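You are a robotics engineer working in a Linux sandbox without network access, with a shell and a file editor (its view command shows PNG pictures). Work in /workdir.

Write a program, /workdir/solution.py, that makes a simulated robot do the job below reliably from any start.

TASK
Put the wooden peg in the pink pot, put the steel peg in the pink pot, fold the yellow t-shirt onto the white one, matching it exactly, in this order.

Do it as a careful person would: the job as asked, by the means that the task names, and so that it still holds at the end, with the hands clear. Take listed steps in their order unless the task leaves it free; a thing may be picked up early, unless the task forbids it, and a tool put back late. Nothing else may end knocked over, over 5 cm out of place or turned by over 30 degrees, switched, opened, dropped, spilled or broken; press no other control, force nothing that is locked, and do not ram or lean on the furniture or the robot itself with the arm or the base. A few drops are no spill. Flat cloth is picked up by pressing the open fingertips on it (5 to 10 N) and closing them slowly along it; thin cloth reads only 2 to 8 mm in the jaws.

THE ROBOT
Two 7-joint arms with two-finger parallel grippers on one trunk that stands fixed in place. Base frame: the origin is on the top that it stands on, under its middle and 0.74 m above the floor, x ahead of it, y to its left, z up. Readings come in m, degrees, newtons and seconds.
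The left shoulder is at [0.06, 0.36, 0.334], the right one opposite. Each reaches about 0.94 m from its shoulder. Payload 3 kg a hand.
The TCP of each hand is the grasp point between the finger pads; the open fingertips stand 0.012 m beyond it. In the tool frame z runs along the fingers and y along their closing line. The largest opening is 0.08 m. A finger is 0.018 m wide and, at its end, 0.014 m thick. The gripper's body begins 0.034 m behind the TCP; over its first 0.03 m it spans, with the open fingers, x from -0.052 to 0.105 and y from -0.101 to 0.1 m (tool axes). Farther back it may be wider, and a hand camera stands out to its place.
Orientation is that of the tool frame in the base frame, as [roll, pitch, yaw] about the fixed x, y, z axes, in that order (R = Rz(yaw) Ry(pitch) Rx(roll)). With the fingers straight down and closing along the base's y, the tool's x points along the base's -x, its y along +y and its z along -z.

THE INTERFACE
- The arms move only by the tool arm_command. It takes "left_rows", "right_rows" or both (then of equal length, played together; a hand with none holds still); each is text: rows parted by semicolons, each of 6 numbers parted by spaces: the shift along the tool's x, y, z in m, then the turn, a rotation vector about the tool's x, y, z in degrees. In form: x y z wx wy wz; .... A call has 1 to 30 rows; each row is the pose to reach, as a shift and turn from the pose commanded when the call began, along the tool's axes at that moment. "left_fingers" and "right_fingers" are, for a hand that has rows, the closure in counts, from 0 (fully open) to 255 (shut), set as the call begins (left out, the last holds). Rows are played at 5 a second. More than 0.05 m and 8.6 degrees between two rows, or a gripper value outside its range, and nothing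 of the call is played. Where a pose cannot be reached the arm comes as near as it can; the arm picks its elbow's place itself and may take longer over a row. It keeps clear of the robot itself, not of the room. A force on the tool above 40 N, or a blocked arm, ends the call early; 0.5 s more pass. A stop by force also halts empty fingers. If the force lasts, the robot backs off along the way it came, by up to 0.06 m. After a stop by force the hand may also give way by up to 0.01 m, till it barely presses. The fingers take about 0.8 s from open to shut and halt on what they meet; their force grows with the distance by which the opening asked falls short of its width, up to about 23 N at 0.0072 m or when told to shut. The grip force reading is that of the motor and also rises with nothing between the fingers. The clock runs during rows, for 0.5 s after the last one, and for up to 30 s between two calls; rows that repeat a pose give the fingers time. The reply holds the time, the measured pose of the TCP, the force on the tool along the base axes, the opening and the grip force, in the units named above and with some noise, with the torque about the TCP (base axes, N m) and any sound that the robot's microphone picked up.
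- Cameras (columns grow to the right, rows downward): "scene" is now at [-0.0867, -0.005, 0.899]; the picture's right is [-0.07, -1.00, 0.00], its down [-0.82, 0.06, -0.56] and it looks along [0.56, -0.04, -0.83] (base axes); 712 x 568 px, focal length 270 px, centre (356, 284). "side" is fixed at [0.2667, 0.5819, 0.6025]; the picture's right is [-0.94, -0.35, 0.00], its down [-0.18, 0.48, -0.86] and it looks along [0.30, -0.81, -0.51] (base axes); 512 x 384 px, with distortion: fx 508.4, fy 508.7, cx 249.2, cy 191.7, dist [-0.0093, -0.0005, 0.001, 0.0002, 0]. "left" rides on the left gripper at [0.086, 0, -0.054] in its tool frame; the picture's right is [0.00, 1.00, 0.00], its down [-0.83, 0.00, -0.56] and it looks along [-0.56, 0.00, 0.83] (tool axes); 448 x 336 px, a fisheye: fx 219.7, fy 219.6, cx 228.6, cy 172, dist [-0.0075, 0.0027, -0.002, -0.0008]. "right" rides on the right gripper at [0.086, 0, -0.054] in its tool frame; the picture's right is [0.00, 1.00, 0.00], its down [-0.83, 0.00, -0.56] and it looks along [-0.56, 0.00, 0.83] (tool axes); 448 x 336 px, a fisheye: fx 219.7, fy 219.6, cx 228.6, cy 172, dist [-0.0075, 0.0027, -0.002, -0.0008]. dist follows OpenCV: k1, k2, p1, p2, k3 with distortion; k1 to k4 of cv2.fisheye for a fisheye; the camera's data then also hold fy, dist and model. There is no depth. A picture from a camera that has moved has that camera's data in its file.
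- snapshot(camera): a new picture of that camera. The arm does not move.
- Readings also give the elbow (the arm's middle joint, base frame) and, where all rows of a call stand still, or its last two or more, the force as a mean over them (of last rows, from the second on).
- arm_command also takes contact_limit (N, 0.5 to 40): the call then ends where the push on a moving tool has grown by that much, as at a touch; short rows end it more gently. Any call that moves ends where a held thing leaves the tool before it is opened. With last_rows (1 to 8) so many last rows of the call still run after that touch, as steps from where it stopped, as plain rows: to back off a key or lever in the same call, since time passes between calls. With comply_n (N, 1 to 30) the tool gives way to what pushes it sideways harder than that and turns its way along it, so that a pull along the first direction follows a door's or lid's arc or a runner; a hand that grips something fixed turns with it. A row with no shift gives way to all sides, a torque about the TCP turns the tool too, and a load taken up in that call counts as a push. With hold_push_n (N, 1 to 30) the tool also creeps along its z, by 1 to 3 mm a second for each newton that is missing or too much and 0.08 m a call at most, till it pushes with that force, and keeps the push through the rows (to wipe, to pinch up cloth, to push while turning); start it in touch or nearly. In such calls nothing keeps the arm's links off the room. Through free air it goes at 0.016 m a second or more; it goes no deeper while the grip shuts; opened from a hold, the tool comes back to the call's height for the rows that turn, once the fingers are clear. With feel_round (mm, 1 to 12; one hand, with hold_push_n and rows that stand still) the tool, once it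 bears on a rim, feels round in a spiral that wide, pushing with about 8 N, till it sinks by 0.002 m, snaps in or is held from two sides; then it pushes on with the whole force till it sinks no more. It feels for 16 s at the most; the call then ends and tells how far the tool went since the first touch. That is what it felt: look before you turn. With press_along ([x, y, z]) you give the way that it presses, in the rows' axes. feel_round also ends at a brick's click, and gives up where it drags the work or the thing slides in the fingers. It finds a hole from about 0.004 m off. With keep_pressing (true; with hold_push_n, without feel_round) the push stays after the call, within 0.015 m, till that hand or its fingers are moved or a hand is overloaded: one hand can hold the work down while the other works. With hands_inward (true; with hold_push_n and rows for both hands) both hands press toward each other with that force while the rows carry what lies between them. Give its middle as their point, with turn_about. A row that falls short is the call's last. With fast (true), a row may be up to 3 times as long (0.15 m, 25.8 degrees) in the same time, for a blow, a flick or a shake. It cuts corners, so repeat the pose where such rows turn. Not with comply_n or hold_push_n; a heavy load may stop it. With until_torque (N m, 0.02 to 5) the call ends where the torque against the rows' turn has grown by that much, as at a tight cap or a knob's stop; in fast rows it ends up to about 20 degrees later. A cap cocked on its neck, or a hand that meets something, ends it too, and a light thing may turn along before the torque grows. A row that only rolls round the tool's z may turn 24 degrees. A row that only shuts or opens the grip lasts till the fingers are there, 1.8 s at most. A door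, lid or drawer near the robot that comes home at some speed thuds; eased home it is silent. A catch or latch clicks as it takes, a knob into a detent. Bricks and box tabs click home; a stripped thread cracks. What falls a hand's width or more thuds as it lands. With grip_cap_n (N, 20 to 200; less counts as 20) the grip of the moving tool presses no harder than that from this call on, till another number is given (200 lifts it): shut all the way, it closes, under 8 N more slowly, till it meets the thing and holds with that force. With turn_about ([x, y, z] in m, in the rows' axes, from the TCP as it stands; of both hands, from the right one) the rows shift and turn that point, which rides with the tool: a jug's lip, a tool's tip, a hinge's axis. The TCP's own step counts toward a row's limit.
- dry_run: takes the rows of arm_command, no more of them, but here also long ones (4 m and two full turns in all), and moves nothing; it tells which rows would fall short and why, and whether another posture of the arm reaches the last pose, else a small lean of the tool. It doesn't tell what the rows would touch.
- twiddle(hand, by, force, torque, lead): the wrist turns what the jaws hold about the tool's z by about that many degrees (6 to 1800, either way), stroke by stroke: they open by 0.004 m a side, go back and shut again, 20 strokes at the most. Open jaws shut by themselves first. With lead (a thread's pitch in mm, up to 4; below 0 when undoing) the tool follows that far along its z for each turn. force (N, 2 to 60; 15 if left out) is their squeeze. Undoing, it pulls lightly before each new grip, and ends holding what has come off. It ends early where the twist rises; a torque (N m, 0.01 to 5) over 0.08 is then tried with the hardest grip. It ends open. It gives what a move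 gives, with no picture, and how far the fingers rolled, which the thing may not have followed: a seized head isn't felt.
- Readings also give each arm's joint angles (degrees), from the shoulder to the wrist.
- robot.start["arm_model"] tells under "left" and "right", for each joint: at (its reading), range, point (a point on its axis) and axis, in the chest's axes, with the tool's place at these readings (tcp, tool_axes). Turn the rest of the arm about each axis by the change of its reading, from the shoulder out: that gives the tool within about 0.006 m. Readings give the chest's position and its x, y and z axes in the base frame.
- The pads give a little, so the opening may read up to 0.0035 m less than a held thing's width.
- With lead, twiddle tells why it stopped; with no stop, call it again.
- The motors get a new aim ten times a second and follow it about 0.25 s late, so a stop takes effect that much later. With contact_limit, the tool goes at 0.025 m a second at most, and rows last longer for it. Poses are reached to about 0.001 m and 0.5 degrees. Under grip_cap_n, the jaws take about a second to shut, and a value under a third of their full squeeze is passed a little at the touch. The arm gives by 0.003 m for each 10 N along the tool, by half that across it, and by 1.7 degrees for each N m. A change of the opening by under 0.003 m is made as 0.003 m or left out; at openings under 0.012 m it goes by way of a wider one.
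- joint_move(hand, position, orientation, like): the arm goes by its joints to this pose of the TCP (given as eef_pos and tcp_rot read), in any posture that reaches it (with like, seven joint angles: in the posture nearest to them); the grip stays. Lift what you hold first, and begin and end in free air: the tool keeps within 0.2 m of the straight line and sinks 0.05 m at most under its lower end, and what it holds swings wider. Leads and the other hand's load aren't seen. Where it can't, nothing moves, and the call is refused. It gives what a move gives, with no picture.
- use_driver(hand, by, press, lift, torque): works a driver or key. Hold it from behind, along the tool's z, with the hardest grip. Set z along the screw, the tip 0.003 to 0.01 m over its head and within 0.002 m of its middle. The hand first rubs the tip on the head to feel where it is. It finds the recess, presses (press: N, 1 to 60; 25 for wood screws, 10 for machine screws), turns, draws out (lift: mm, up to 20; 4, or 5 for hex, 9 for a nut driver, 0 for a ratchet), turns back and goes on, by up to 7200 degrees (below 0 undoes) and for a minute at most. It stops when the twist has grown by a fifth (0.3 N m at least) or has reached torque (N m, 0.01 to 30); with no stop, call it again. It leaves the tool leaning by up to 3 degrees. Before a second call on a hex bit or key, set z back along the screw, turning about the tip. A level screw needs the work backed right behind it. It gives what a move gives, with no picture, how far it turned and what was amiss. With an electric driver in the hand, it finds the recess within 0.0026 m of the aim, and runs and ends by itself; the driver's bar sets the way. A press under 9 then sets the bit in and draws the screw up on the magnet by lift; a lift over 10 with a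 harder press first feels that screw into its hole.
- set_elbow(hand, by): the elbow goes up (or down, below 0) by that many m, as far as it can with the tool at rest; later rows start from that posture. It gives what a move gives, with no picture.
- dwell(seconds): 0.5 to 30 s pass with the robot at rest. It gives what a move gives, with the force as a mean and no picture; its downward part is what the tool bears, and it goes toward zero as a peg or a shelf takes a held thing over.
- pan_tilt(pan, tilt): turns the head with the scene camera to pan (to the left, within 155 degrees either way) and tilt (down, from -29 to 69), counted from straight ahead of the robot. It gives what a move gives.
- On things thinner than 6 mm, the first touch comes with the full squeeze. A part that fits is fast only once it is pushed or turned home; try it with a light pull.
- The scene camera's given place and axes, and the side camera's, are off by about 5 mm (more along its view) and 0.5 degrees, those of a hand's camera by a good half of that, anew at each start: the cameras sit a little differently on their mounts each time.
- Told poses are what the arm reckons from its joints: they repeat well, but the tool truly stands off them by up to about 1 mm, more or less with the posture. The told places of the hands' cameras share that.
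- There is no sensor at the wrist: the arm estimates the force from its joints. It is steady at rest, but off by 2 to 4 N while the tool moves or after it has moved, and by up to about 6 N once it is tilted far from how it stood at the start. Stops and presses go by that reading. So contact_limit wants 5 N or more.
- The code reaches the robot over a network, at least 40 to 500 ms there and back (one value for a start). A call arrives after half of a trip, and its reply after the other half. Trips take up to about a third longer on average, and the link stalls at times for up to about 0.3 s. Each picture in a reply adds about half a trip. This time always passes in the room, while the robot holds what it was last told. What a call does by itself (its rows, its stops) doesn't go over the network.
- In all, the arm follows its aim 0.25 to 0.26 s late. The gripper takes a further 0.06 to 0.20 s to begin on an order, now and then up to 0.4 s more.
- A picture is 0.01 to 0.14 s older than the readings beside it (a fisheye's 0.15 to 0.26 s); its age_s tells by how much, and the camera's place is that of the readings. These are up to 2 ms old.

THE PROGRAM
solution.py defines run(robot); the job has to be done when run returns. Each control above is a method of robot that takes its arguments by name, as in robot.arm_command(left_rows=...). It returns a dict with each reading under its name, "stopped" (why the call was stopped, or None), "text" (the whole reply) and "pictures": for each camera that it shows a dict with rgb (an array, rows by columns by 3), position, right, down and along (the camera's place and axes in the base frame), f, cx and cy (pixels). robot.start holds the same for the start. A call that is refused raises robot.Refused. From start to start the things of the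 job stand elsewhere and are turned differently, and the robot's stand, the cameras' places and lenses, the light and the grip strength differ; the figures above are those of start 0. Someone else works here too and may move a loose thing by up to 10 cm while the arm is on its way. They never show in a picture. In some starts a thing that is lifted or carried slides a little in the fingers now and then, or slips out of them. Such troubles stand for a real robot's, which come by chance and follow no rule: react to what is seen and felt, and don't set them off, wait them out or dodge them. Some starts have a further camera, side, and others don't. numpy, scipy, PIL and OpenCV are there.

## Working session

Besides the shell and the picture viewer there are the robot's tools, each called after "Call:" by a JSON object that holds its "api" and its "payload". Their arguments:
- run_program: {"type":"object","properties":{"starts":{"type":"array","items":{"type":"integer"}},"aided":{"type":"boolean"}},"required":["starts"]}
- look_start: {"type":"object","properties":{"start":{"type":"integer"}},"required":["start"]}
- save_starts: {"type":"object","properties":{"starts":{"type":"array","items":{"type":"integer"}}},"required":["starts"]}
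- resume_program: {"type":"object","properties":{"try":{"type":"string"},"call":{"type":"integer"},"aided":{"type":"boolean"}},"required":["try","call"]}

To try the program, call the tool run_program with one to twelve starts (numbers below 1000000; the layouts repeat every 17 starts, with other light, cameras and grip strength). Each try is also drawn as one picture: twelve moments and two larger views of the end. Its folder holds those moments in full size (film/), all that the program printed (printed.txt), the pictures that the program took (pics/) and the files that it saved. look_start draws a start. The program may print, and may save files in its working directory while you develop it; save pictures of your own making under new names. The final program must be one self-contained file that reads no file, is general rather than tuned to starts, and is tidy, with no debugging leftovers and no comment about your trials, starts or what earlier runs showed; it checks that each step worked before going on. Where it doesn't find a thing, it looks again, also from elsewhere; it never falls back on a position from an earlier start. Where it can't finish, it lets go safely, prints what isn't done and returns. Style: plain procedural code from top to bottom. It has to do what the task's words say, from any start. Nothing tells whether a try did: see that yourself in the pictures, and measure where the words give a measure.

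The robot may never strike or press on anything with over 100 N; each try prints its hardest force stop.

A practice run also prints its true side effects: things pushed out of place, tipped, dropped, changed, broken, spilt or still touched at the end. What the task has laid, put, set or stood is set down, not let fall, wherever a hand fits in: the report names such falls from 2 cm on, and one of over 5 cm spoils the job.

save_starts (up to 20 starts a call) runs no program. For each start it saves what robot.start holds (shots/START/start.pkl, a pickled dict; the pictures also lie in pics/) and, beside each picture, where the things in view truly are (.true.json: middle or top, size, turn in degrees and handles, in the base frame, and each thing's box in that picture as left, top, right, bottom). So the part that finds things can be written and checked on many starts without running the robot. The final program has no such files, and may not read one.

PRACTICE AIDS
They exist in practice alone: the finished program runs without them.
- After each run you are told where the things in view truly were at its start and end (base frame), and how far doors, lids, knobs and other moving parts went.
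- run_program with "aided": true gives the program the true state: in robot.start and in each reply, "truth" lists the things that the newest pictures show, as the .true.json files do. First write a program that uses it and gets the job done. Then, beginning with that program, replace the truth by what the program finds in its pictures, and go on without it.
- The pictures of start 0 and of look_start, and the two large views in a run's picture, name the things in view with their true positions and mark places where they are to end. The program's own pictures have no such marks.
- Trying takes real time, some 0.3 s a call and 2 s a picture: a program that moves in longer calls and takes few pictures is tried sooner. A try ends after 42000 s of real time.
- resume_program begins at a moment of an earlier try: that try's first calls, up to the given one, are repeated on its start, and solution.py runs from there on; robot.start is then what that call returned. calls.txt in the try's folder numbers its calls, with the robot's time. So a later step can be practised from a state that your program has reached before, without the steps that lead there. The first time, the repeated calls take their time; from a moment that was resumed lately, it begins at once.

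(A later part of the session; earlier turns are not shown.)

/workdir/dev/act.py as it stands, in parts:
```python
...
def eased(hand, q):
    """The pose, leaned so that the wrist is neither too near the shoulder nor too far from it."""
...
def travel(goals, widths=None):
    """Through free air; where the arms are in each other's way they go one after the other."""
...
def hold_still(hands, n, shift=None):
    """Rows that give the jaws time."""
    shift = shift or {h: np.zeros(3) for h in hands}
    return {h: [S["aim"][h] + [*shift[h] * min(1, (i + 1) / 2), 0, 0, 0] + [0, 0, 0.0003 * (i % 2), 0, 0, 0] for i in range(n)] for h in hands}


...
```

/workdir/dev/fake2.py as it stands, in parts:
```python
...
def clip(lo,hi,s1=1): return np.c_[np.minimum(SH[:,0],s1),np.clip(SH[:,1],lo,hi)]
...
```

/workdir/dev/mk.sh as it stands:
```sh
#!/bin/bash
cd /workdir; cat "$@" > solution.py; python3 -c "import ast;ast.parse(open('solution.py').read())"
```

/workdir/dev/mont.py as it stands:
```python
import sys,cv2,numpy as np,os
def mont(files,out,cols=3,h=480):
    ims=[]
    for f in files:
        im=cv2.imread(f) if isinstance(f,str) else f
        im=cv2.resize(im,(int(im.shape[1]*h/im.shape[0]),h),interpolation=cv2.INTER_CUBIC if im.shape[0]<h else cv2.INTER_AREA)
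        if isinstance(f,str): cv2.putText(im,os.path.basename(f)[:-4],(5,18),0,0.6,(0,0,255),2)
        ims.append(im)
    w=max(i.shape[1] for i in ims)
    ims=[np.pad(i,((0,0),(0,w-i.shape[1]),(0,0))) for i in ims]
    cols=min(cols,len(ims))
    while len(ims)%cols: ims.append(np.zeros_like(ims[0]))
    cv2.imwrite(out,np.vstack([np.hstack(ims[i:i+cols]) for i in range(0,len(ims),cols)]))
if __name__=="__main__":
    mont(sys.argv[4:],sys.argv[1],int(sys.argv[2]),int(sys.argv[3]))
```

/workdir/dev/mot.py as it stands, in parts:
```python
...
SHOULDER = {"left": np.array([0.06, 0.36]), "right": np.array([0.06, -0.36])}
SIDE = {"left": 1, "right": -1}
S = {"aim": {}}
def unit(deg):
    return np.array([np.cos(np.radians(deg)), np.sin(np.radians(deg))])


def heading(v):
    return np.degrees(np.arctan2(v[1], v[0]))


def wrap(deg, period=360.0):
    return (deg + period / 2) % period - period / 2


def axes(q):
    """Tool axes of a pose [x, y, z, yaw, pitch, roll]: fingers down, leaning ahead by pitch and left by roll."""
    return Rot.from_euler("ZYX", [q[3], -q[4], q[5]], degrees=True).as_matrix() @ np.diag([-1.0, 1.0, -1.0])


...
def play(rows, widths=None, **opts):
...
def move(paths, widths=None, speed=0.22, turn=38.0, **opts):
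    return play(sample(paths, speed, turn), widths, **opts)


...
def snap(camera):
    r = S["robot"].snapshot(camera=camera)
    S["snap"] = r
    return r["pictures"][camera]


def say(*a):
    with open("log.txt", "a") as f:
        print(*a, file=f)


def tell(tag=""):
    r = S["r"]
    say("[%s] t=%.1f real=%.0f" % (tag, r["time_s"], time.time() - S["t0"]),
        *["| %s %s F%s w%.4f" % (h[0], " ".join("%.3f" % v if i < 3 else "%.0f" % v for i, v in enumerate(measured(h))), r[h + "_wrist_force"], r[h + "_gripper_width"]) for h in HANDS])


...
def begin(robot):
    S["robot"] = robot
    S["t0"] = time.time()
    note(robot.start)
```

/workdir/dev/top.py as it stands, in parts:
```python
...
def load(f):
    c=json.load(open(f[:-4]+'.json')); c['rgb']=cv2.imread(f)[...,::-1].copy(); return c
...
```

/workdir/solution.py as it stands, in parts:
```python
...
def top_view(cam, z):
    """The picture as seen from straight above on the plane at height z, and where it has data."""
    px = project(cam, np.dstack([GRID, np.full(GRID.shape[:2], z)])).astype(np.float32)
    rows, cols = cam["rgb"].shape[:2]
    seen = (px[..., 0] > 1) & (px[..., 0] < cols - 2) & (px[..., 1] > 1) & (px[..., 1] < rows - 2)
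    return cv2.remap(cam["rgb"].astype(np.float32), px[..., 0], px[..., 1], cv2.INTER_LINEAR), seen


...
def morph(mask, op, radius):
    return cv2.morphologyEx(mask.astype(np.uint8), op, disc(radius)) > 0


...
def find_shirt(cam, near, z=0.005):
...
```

View /workdir/v/m.png

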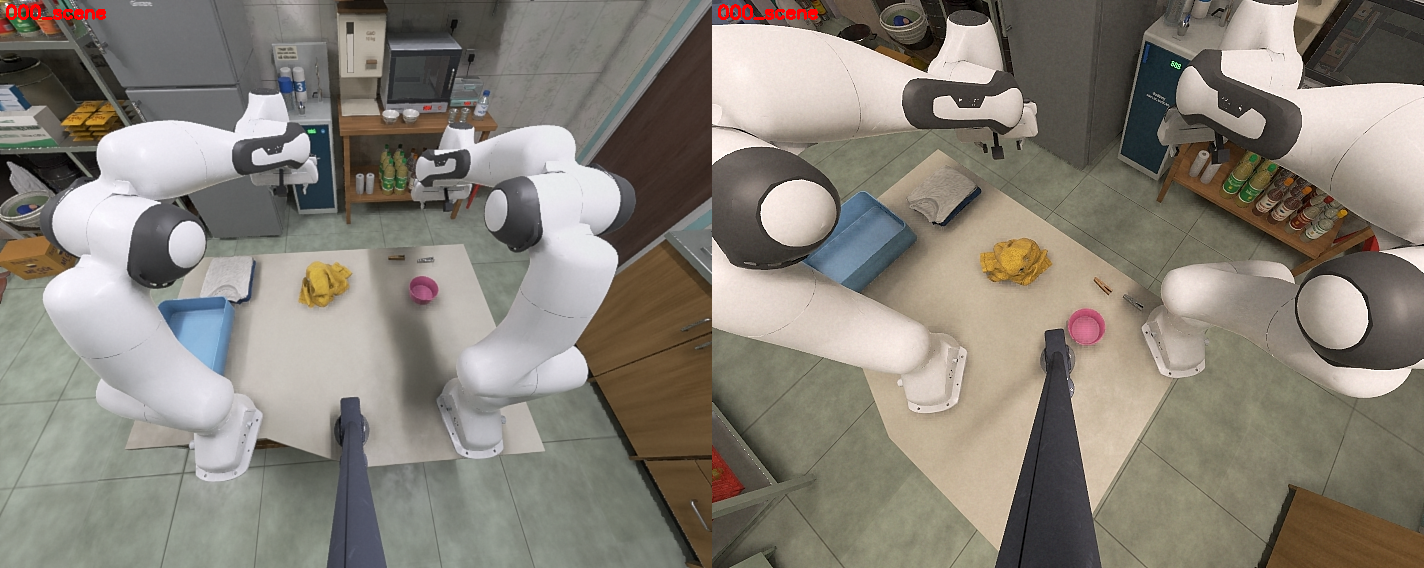

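```bash
cd /workdir && cat > dev/e8.py <<'E'


def camera_pose(hand, centre, height, yaw):
    return np.array([*(np.array([*centre, height]) - axes([0, 0, 0, yaw, -21, 0]) @ [0.086, 0, -0.054]), yaw, -21, 0])


def shot(cam, tag):
    pic = snap(cam)
    S["n"] = S.get("n", 0) + 1
    import pickle
    pickle.dump(dict(cam=pic, truth=S["snap"].get("truth"), tag=tag, aim=dict(S["aim"])), open("shot%02d_%s.pkl" % (S["n"], tag), "wb"))
    for t in S["snap"].get("truth", []):
        S.setdefault("known", {})[t["name"]] = t
    return pic


def known(name):
    return S["known"][name]


def reach(hand, xy):
    return np.linalg.norm(np.array(xy[:2]) - SHOULDER[hand])


def run(robot):
    begin(robot)
    S["known"] = {t["name"]: t for t in robot.start["truth"]}
    travel({"left": camera_pose("left", [0.42, 0.26], 0.55, 0), "right": camera_pose("right", [0.42, -0.26], 0.55, 0)})
    tell("survey")
    for c in ("left", "right", "scene"):
        shot(c, "survey_" + c)
    pile = known("folded white t-shirt")
    travel({"left": camera_pose("left", pile["centre"][:2], 0.36, 0)})
    shot("left", "pile")
    travel({"left": camera_pose("left", pile["centre"][:2], 0.36, -90)})
    shot("left", "pile90")
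    hand = "right" if reach("right", known("pink pot")["centre"]) > 0.33 else "left"
    other = "left" if hand == "right" else "right"
    travel({other: eased(other, [*(SHOULDER[other] + unit(SIDE[other] * 15) * 0.45), 0.3, 0, 0, 0])})
    first = None
    for name in ("wooden peg", "steel peg"):
        for attempt in range(3):
            peg, pot = known(name), known("pink pot")
            xy = np.array(peg["centre"][:2])
            out = heading(xy - SHOULDER[hand])
            yaw = out + wrap(peg["yaw"] - out, 180)
            tilt = 25 if reach(other, xy) < 0.2 else 0
            travel({hand: [*xy, 0.16, yaw, tilt, 0]}, {hand: 0.08})
            shot(hand, name[:4] + "_high")
            say(known(name), S["r"]["text"][-300:] if 0 else "")
            xy = np.array(known(name)["centre"][:2])
            yaw = out + wrap(known(name)["yaw"] - out, 180)
            move({hand: [[*xy, 0.075, yaw, tilt, 0]]})
            shot(hand, name[:4] + "_low")
            say(known(name))
            if np.linalg.norm(np.array(known(name)["centre"][:2]) - xy) > 0.005:
                continue
            move({hand: [[*xy, 0.035, yaw, tilt, 0]]}, {hand: 0.05})
            move({hand: [[*xy, 0.0145 + 0.002 * (tilt > 0), yaw, tilt, 0]]}, speed=0.04, contact_limit=10)
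            tell("down")
            play(hold_still([hand], 5), {hand: 0})
            tell("shut")
            move({hand: [[*xy, 0.085, yaw, tilt, 0]]}, speed=0.1)
            tell("lifted")
            shot(hand, name[:4] + "_held")
            say(known(name), known("pink pot"))
            if S["r"][hand + "_gripper_width"] < 0.008:
                continue
            pxy = np.array(known("pink pot")["centre"][:2])
            if first is not None:
                yaw = out + wrap(first + 90 - out, 180)
            move({hand: [[*pxy, 0.085, yaw, 0, 0]]}, speed=0.12)
            tell("over")
            shot(hand, name[:4] + "_over")
            say(known(name), known("pink pot"))
            if S["r"][hand + "_gripper_width"] < 0.008:
                continue
            pxy = np.array(known("pink pot")["centre"][:2])
            move({hand: [[*pxy, 0.085, yaw, 0, 0], [*pxy, 0.05, yaw, 0, 0]]}, speed=0.1)
            move({hand: [[*pxy, 0.02 if first is None else 0.033, yaw, 0, 0]]}, speed=0.03, contact_limit=6)
            tell("in")
            play(hold_still([hand], 4), {hand: 0.03})
            move({hand: [[*pxy, 0.085, yaw, 0, 0]]}, speed=0.1)
            travel({hand: camera_pose(hand, pxy, 0.25, yaw)}, {hand: 0.08})
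            shot(hand, name[:4] + "_in")
            say(known(name), known("pink pot"))
            first = yaw
            break
    travel({hand: eased(hand, [*(SHOULDER[hand] + unit(SIDE[hand] * 15) * 0.45), 0.3, 0, 0, 0])})
    tell("end")
E
bash dev/mk.sh dev/mot.py dev/cam.py dev/see.py dev/act.py dev/e8.py
```

```text
(no output)
```

Call:
{"api": "run_program", "payload": {"starts": [100,101,102,103,104,105,106,107,108,109,110,111], "aided": true}}

```text
start 100: the program crashed; ended at 4 s after 4 calls; force stops 0; side effects: none; picture: runs/010_start100/film.png
truly, at the start (base frame, m): wooden peg middle [0.219, -0.171, 0.008], turned 38.0 degrees; pink pot middle [0.083, -0.096, 0.025], turned 38.0 degrees; steel peg middle [0.151, -0.259, 0.008], turned 45.0 degrees; yellow t-shirt middle [0.338, 0.102, 0.032], its own corners (two of the hem, then the upper outer ends) [[0.397, 0.049, 0.001], [0.34, 0.094, 0.001], [0.372, 0.206, 0.001], [0.322, 0.009, 0.001]], the middle of its top edge [0.294, 0.177, 0.005], 20% lying open
truly, at the end (base frame, m): wooden peg middle [0.219, -0.171, 0.008], turned 38.0 degrees; pink pot middle [0.083, -0.096, 0.025], turned 38.0 degrees; steel peg middle [0.151, -0.259, 0.008], turned 45.0 degrees; yellow t-shirt middle [0.338, 0.102, 0.032], its own corners (two of the hem, then the upper outer ends) [[0.397, 0.049, 0.001], [0.34, 0.094, 0.001], [0.372, 0.206, 0.001], [0.322, 0.009, 0.001]], the middle of its top edge [0.294, 0.177, 0.005], 20% lying open
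Traceback (most recent call last):
  File "solution.py", line 474, in run
    pile = known("folded white t-shirt")
  File "solution.py", line 460, in known
    return S["known"][name]
           ~~~~~~~~~~^^^^^^
KeyError: 'folded white t-shirt'

start 101: the program crashed; ended at 4 s after 4 calls; force stops 0; side effects: none; picture: runs/010_start101/film.png
truly, at the start (base frame, m): wooden peg middle [0.647, -0.14, 0.008], turned 118.0 degrees; pink pot middle [0.492, -0.207, 0.025], turned 122.0 degrees; steel peg middle [0.629, -0.244, 0.008], turned 25.0 degrees; yellow t-shirt middle [0.523, 0.179, 0.032], its own corners (two of the hem, then the upper outer ends) [[0.444, 0.175, 0.001], [0.516, 0.183, 0.001], [0.572, 0.081, 0.001], [0.468, 0.256, 0.001]], the middle of its top edge [0.607, 0.157, 0.005], 20% lying open
truly, at the end (base frame, m): wooden peg middle [0.647, -0.14, 0.008], turned 118.0 degrees; pink pot middle [0.492, -0.207, 0.025], turned 122.0 degrees; steel peg middle [0.629, -0.244, 0.008], turned 25.0 degrees; yellow t-shirt middle [0.523, 0.179, 0.032], its own corners (two of the hem, then the upper outer ends) [[0.444, 0.175, 0.001], [0.516, 0.183, 0.001], [0.572, 0.081, 0.001], [0.468, 0.256, 0.001]], the middle of its top edge [0.607, 0.157, 0.005], 20% lying open
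Traceback (most recent call last):
  File "solution.py", line 474, in run
    pile = known("folded white t-shirt")
  File "solution.py", line 460, in known
    return S["known"][name]
           ~~~~~~~~~~^^^^^^
KeyError: 'folded white t-shirt'

start 102: the program ran to its end; ended at 57 s after 45 calls; force stops 0; side effects: none; picture: runs/010_start102/film.png
truly, at the start (base frame, m): wooden peg middle [0.642, -0.232, 0.008], turned 88.0 degrees; pink pot middle [0.456, -0.303, 0.025], turned -18.0 degrees; steel peg middle [0.62, -0.354, 0.008], turned 94.0 degrees; yellow t-shirt middle [0.523, 0.079, 0.032], its own corners (two of the hem, then the upper outer ends) [[0.444, 0.075, 0.001], [0.516, 0.083, 0.001], [0.572, -0.019, 0.001], [0.468, 0.156, 0.001]], the middle of its top edge [0.607, 0.057, 0.005], 20% lying open; folded white t-shirt middle [0.566, 0.453, 0.031], turned 89.0 degrees; folded blue t-shirt middle [0.558, 0.45, 0.01], turned 90.0 degrees
truly, at the end (base frame, m): wooden peg middle [0.456, -0.302, 0.012], turned 88.0 degrees; pink pot middle [0.456, -0.303, 0.025], turned -18.0 degrees; steel peg middle [0.458, -0.303, 0.028], turned 178.0 degrees; yellow t-shirt middle [0.523, 0.079, 0.032], its own corners (two of the hem, then the upper outer ends) [[0.444, 0.075, 0.001], [0.516, 0.083, 0.001], [0.572, -0.019, 0.001], [0.468, 0.156, 0.001]], the middle of its top edge [0.607, 0.057, 0.005], 20% lying open; folded white t-shirt middle [0.566, 0.453, 0.031], turned 89.0 degrees; folded blue t-shirt middle [0.558, 0.45, 0.01], turned 90.0 degrees; blue washing trug middle [0.297, 0.526, 0.043], turned 1.0 degrees

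start 103: the program crashed; ended at 3 s after 4 calls; force stops 0; side effects: none; picture: runs/010_start103/film.png
truly, at the start (base frame, m): wooden peg middle [0.646, -0.149, 0.008], turned -71.0 degrees; pink pot middle [0.513, -0.149, 0.025], turned -68.0 degrees; steel peg middle [0.614, -0.293, 0.008], turned 85.0 degrees; yellow t-shirt middle [0.523, 0.179, 0.032], its own corners (two of the hem, then the upper outer ends) [[0.444, 0.175, 0.001], [0.516, 0.183, 0.001], [0.572, 0.081, 0.001], [0.468, 0.256, 0.001]], the middle of its top edge [0.607, 0.157, 0.005], 20% lying open
truly, at the end (base frame, m): wooden peg middle [0.646, -0.149, 0.008], turned -71.0 degrees; pink pot middle [0.513, -0.149, 0.025], turned -68.0 degrees; steel peg middle [0.614, -0.293, 0.008], turned 85.0 degrees; yellow t-shirt middle [0.523, 0.179, 0.032], its own corners (two of the hem, then the upper outer ends) [[0.444, 0.175, 0.001], [0.516, 0.183, 0.001], [0.572, 0.081, 0.001], [0.468, 0.256, 0.001]], the middle of its top edge [0.607, 0.157, 0.005], 20% lying open
Traceback (most recent call last):
  File "solution.py", line 474, in run
    pile = known("folded white t-shirt")
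  File "solution.py", line 460, in known
    return S["known"][name]
           ~~~~~~~~~~^^^^^^
KeyError: 'folded white t-shirt'

start 104: the program crashed; ended at 3 s after 4 calls; force stops 0; side effects: none; picture: runs/010_start104/film.png
truly, at the start (base frame, m): wooden peg middle [0.631, -0.171, 0.008], turned -175.0 degrees; pink pot middle [0.473, -0.267, 0.025], turned 109.0 degrees; steel peg middle [0.615, -0.311, 0.008], turned -99.0 degrees; yellow t-shirt middle [0.523, 0.179, 0.032], its own corners (two of the hem, then the upper outer ends) [[0.444, 0.175, 0.001], [0.516, 0.183, 0.001], [0.572, 0.081, 0.001], [0.468, 0.256, 0.001]], the middle of its top edge [0.607, 0.157, 0.005], 20% lying open
truly, at the end (base frame, m): wooden peg middle [0.631, -0.171, 0.008], turned -175.0 degrees; pink pot middle [0.473, -0.267, 0.025], turned 109.0 degrees; steel peg middle [0.615, -0.311, 0.008], turned -99.0 degrees; yellow t-shirt middle [0.523, 0.179, 0.032], its own corners (two of the hem, then the upper outer ends) [[0.444, 0.175, 0.001], [0.516, 0.183, 0.001], [0.572, 0.081, 0.001], [0.468, 0.256, 0.001]], the middle of its top edge [0.607, 0.157, 0.005], 20% lying open
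Traceback (most recent call last):
  File "solution.py", line 474, in run
    pile = known("folded white t-shirt")
  File "solution.py", line 460, in known
    return S["known"][name]
           ~~~~~~~~~~^^^^^^
KeyError: 'folded white t-shirt'

start 105: the program crashed; ended at 2 s after 4 calls; force stops 0; side effects: none; picture: runs/010_start105/film.png
truly, at the start (base frame, m): wooden peg middle [0.613, -0.123, 0.008], turned -54.0 degrees; pink pot middle [0.47, -0.215, 0.025], turned -54.0 degrees; steel peg middle [0.607, -0.271, 0.008], turned 59.0 degrees; yellow t-shirt middle [0.517, 0.161, 0.032], its own corners (two of the hem, then the upper outer ends) [[0.596, 0.165, 0.001], [0.524, 0.157, 0.001], [0.468, 0.259, 0.001], [0.572, 0.084, 0.001]], the middle of its top edge [0.433, 0.183, 0.005], 20% lying open
truly, at the end (base frame, m): wooden peg middle [0.613, -0.123, 0.008], turned -54.0 degrees; pink pot middle [0.47, -0.215, 0.025], turned -54.0 degrees; steel peg middle [0.607, -0.271, 0.008], turned 59.0 degrees; yellow t-shirt middle [0.517, 0.161, 0.032], its own corners (two of the hem, then the upper outer ends) [[0.596, 0.165, 0.001], [0.524, 0.157, 0.001], [0.468, 0.259, 0.001], [0.572, 0.084, 0.001]], the middle of its top edge [0.433, 0.183, 0.005], 20% lying open
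Traceback (most recent call last):
  File "solution.py", line 474, in run
    pile = known("folded white t-shirt")
  File "solution.py", line 460, in known
    return S["known"][name]
           ~~~~~~~~~~^^^^^^
KeyError: 'folded white t-shirt'

start 106: the program crashed; ended at 4 s after 4 calls; force stops 0; side effects: none; picture: runs/010_start106/film.png
truly, at the start (base frame, m): wooden peg middle [0.647, -0.185, 0.008], turned 149.0 degrees; pink pot middle [0.515, -0.225, 0.025], turned 39.0 degrees; steel peg middle [0.645, -0.278, 0.008], turned 98.0 degrees; yellow t-shirt middle [0.517, 0.161, 0.032], its own corners (two of the hem, then the upper outer ends) [[0.596, 0.165, 0.001], [0.524, 0.157, 0.001], [0.468, 0.259, 0.001], [0.572, 0.084, 0.001]], the middle of its top edge [0.433, 0.183, 0.005], 20% lying open
truly, at the end (base frame, m): wooden peg middle [0.647, -0.185, 0.008], turned 149.0 degrees; pink pot middle [0.515, -0.225, 0.025], turned 39.0 degrees; steel peg middle [0.645, -0.278, 0.008], turned 98.0 degrees; yellow t-shirt middle [0.517, 0.161, 0.032], its own corners (two of the hem, then the upper outer ends) [[0.596, 0.165, 0.001], [0.524, 0.157, 0.001], [0.468, 0.259, 0.001], [0.572, 0.084, 0.001]], the middle of its top edge [0.433, 0.183, 0.005], 20% lying open
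Traceback (most recent call last):
  File "solution.py", line 474, in run
    pile = known("folded white t-shirt")
  File "solution.py", line 460, in known
    return S["known"][name]
           ~~~~~~~~~~^^^^^^
KeyError: 'folded white t-shirt'

start 107: the program crashed; ended at 3 s after 4 calls; force stops 0; side effects: none; picture: runs/010_start107/film.png
truly, at the start (base frame, m): wooden peg middle [0.612, -0.142, 0.008], turned 103.0 degrees; pink pot middle [0.467, -0.243, 0.025], turned -39.0 degrees; steel peg middle [0.609, -0.268, 0.008], turned 94.0 degrees; yellow t-shirt middle [0.523, 0.179, 0.032], its own corners (two of the hem, then the upper outer ends) [[0.444, 0.175, 0.001], [0.516, 0.183, 0.001], [0.572, 0.081, 0.001], [0.468, 0.256, 0.001]], the middle of its top edge [0.607, 0.157, 0.005], 20% lying open
truly, at the end (base frame, m): wooden peg middle [0.612, -0.142, 0.008], turned 103.0 degrees; pink pot middle [0.467, -0.243, 0.025], turned -39.0 degrees; steel peg middle [0.609, -0.268, 0.008], turned 94.0 degrees; yellow t-shirt middle [0.523, 0.179, 0.032], its own corners (two of the hem, then the upper outer ends) [[0.444, 0.175, 0.001], [0.516, 0.183, 0.001], [0.572, 0.081, 0.001], [0.468, 0.256, 0.001]], the middle of its top edge [0.607, 0.157, 0.005], 20% lying open
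Traceback (most recent call last):
  File "solution.py", line 474, in run
    pile = known("folded white t-shirt")
  File "solution.py", line 460, in known
    return S["known"][name]
           ~~~~~~~~~~^^^^^^
KeyError: 'folded white t-shirt'

start 108: the program crashed; ended at 4 s after 4 calls; force stops 0; side effects: none; picture: runs/010_start108/film.png
truly, at the start (base frame, m): wooden peg middle [0.652, -0.125, 0.008], turned -101.0 degrees; pink pot middle [0.491, -0.21, 0.025], turned 76.0 degrees; steel peg middle [0.623, -0.309, 0.008], turned 17.0 degrees; yellow t-shirt middle [0.517, 0.161, 0.032], its own corners (two of the hem, then the upper outer ends) [[0.596, 0.165, 0.001], [0.524, 0.157, 0.001], [0.468, 0.259, 0.001], [0.572, 0.084, 0.001]], the middle of its top edge [0.433, 0.183, 0.005], 20% lying open
truly, at the end (base frame, m): wooden peg middle [0.652, -0.125, 0.008], turned -101.0 degrees; pink pot middle [0.491, -0.21, 0.025], turned 76.0 degrees; steel peg middle [0.623, -0.309, 0.008], turned 17.0 degrees; yellow t-shirt middle [0.517, 0.161, 0.032], its own corners (two of the hem, then the upper outer ends) [[0.596, 0.165, 0.001], [0.524, 0.157, 0.001], [0.468, 0.259, 0.001], [0.572, 0.084, 0.001]], the middle of its top edge [0.433, 0.183, 0.005], 20% lying open
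Traceback (most recent call last):
  File "solution.py", line 474, in run
    pile = known("folded white t-shirt")
  File "solution.py", line 460, in known
    return S["known"][name]
           ~~~~~~~~~~^^^^^^
KeyError: 'folded white t-shirt'

start 109: the program crashed; ended at 4 s after 4 calls; force stops 0; side effects: none; picture: runs/010_start109/film.png
truly, at the start (base frame, m): wooden peg middle [0.645, -0.139, 0.008], turned 1.0 degrees; pink pot middle [0.507, -0.194, 0.025], turned -15.0 degrees; steel peg middle [0.62, -0.25, 0.008], turned 90.0 degrees; yellow t-shirt middle [0.517, 0.161, 0.032], its own corners (two of the hem, then the upper outer ends) [[0.596, 0.165, 0.001], [0.524, 0.157, 0.001], [0.468, 0.259, 0.001], [0.572, 0.084, 0.001]], the middle of its top edge [0.433, 0.183, 0.005], 20% lying open
truly, at the end (base frame, m): wooden peg middle [0.645, -0.139, 0.008], turned 1.0 degrees; pink pot middle [0.507, -0.194, 0.025], turned -15.0 degrees; steel peg middle [0.62, -0.25, 0.008], turned 90.0 degrees; yellow t-shirt middle [0.517, 0.161, 0.032], its own corners (two of the hem, then the upper outer ends) [[0.596, 0.165, 0.001], [0.524, 0.157, 0.001], [0.468, 0.259, 0.001], [0.572, 0.084, 0.001]], the middle of its top edge [0.433, 0.183, 0.005], 20% lying open
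Traceback (most recent call last):
  File "solution.py", line 474, in run
    pile = known("folded white t-shirt")
  File "solution.py", line 460, in known
    return S["known"][name]
           ~~~~~~~~~~^^^^^^
KeyError: 'folded white t-shirt'

start 110: the program crashed; ended at 3 s after 4 calls; force stops 0; side effects: none; picture: runs/010_start110/film.png
truly, at the start (base frame, m): wooden peg middle [0.616, -0.16, 0.008], turned 155.0 degrees; pink pot middle [0.473, -0.251, 0.025], turned -40.0 degrees; steel peg middle [0.654, -0.275, 0.008], turned 90.0 degrees; yellow t-shirt middle [0.517, 0.161, 0.032], its own corners (two of the hem, then the upper outer ends) [[0.596, 0.165, 0.001], [0.524, 0.157, 0.001], [0.468, 0.259, 0.001], [0.572, 0.084, 0.001]], the middle of its top edge [0.433, 0.183, 0.005], 20% lying open
truly, at the end (base frame, m): wooden peg middle [0.616, -0.16, 0.008], turned 155.0 degrees; pink pot middle [0.473, -0.251, 0.025], turned -40.0 degrees; steel peg middle [0.654, -0.275, 0.008], turned 90.0 degrees; yellow t-shirt middle [0.517, 0.161, 0.032], its own corners (two of the hem, then the upper outer ends) [[0.596, 0.165, 0.001], [0.524, 0.157, 0.001], [0.468, 0.259, 0.001], [0.572, 0.084, 0.001]], the middle of its top edge [0.433, 0.183, 0.005], 20% lying open
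Traceback (most recent call last):
  File "solution.py", line 474, in run
    pile = known("folded white t-shirt")
  File "solution.py", line 460, in known
    return S["known"][name]
           ~~~~~~~~~~^^^^^^
KeyError: 'folded white t-shirt'

start 111: the program crashed; ended at 3 s after 4 calls; force stops 0; side effects: none; picture: runs/010_start111/film.png
truly, at the start (base frame, m): wooden peg middle [0.645, -0.162, 0.008], turned 172.0 degrees; pink pot middle [0.471, -0.222, 0.025], turned 69.0 degrees; steel peg middle [0.631, -0.299, 0.008], turned -157.0 degrees; yellow t-shirt middle [0.523, 0.179, 0.032], its own corners (two of the hem, then the upper outer ends) [[0.444, 0.175, 0.001], [0.516, 0.183, 0.001], [0.572, 0.081, 0.001], [0.468, 0.256, 0.001]], the middle of its top edge [0.607, 0.157, 0.005], 20% lying open
truly, at the end (base frame, m): wooden peg middle [0.645, -0.162, 0.008], turned 172.0 degrees; pink pot middle [0.471, -0.222, 0.025], turned 69.0 degrees; steel peg middle [0.631, -0.299, 0.008], turned -157.0 degrees; yellow t-shirt middle [0.523, 0.179, 0.032], its own corners (two of the hem, then the upper outer ends) [[0.444, 0.175, 0.001], [0.516, 0.183, 0.001], [0.572, 0.081, 0.001], [0.468, 0.256, 0.001]], the middle of its top edge [0.607, 0.157, 0.005], 20% lying open
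Traceback (most recent call last):
  File "solution.py", line 474, in run
    pile = known("folded white t-shirt")
  File "solution.py", line 460, in known
    return S["known"][name]
           ~~~~~~~~~~^^^^^^
KeyError: 'folded white t-shirt'
```

```bash
cd /workdir && python3 - <<'E'
import pickle,glob
for s in (100,101,102,105):
    for f in sorted(glob.glob(f'runs/010_start{s}/shot0[1-5]*.pkl')):
        d=pickle.load(open(f,'rb')); print(f,[t['name'] for t in d['truth']])
E
f=""; for s in 100 101 105; do f="$f $(ls runs/010_start$s/pics/00[1-9]*.png)"; done; python3 dev/mont.py v/m.png 3 450 $f
```

```text
runs/010_start100/shot01_survey_left.pkl ['wooden peg', 'pink pot', 'steel peg', 'yellow t-shirt']
runs/010_start100/shot02_survey_right.pkl ['wooden peg', 'pink pot', 'steel peg', 'yellow t-shirt']
runs/010_start100/shot03_survey_scene.pkl ['wooden peg', 'pink pot', 'steel peg', 'yellow t-shirt']
runs/010_start101/shot01_survey_left.pkl ['wooden peg', 'pink pot', 'steel peg', 'yellow t-shirt']
runs/010_start101/shot02_survey_right.pkl ['wooden peg', 'pink pot', 'steel peg', 'yellow t-shirt']
runs/010_start101/shot03_survey_scene.pkl ['wooden peg', 'pink pot', 'steel peg', 'yellow t-shirt']
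runs/010_start102/shot01_survey_left.pkl ['wooden peg', 'pink pot', 'steel peg', 'yellow t-shirt']
runs/010_start102/shot02_survey_right.pkl ['wooden peg', 'pink pot', 'steel peg', 'yellow t-shirt']
runs/010_start102/shot03_survey_scene.pkl ['wooden peg', 'pink pot', 'steel peg', 'yellow t-shirt']
runs/010_start102/shot04_pile.pkl ['wooden peg', 'pink pot', 'steel peg', 'yellow t-shirt', 'folded white t-shirt', 'folded blue t-shirt', 'blue washing trug']
runs/010_start102/shot05_pile90.pkl ['wooden peg', 'pink pot', 'steel peg', 'yellow t-shirt', 'folded white t-shirt', 'folded blue t-shirt', 'blue washing trug']
runs/010_start105/shot01_survey_left.pkl ['wooden peg', 'pink pot', 'steel peg', 'yellow t-shirt']
runs/010_start105/shot02_survey_right.pkl ['wooden peg', 'pink pot', 'steel peg', 'yellow t-shirt']
runs/010_start105/shot03_survey_scene.pkl ['wooden peg', 'pink pot', 'steel peg', 'yellow t-shirt']
```

View /workdir/v/m.png

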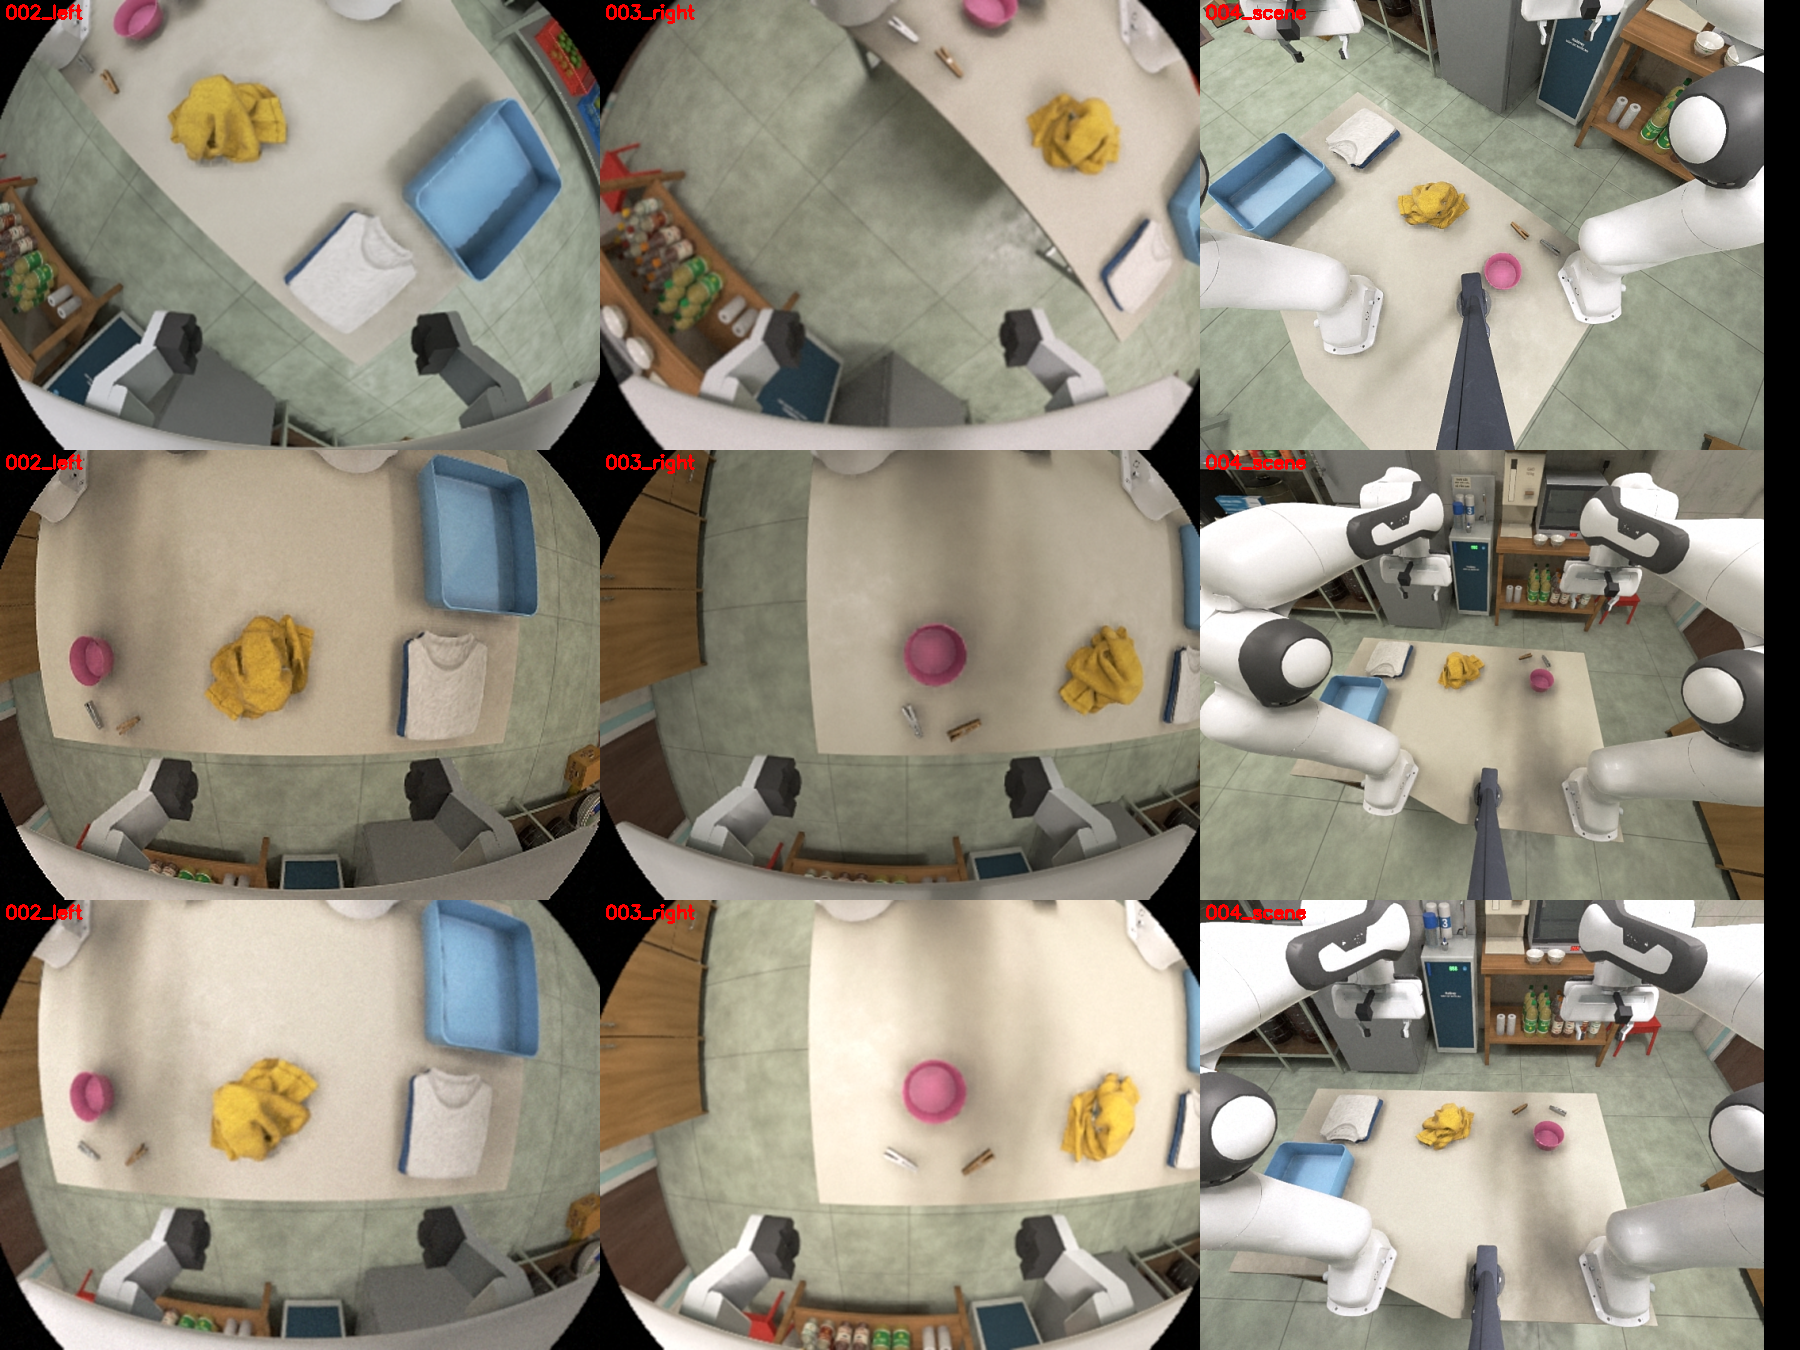

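```bash
cd /workdir && cat > dev/t6.py <<'E'
import sys,pickle,glob; sys.path[:0]=['/workdir','/workdir/dev']
from solution import *
from mont import mont
ims=[]
for s in (100,101,103,105,106,109):
    d=pickle.load(open(glob.glob(f'runs/010_start{s}/shot01*.pkl')[0],'rb'))
    v,seen=top_view(d['cam'],0)
    sh=find_shirt(d['cam'],np.array([0.45,0.15]))
    ring=morph(sh['mask'],cv2.MORPH_DILATE,0.07)&~morph(sh['mask'],cv2.MORPH_DILATE,0.03)
    L=np.log(cv2.GaussianBlur(v,(0,0),1.5)+4); L-=np.median(L[ring],axis=0)
    g=L[...,1]-(0.75*L[...,0]+0.25*L[...,2]); b=L[...,2]-L[...,0]
    f=lambda x:np.ascontiguousarray(x[::-1,::-1][50:520,50:780])
    ims+=[f(v[...,::-1].astype(np.uint8))]+[cv2.applyColorMap(f(np.clip(128+x*k,0,255).astype(np.uint8)),cv2.COLORMAP_JET) for x,k in ((g,1200),(b,600))]
mont(ims,'v/m.png',3,330)
E
python3 dev/t6.py
```

```text
(no output)
```

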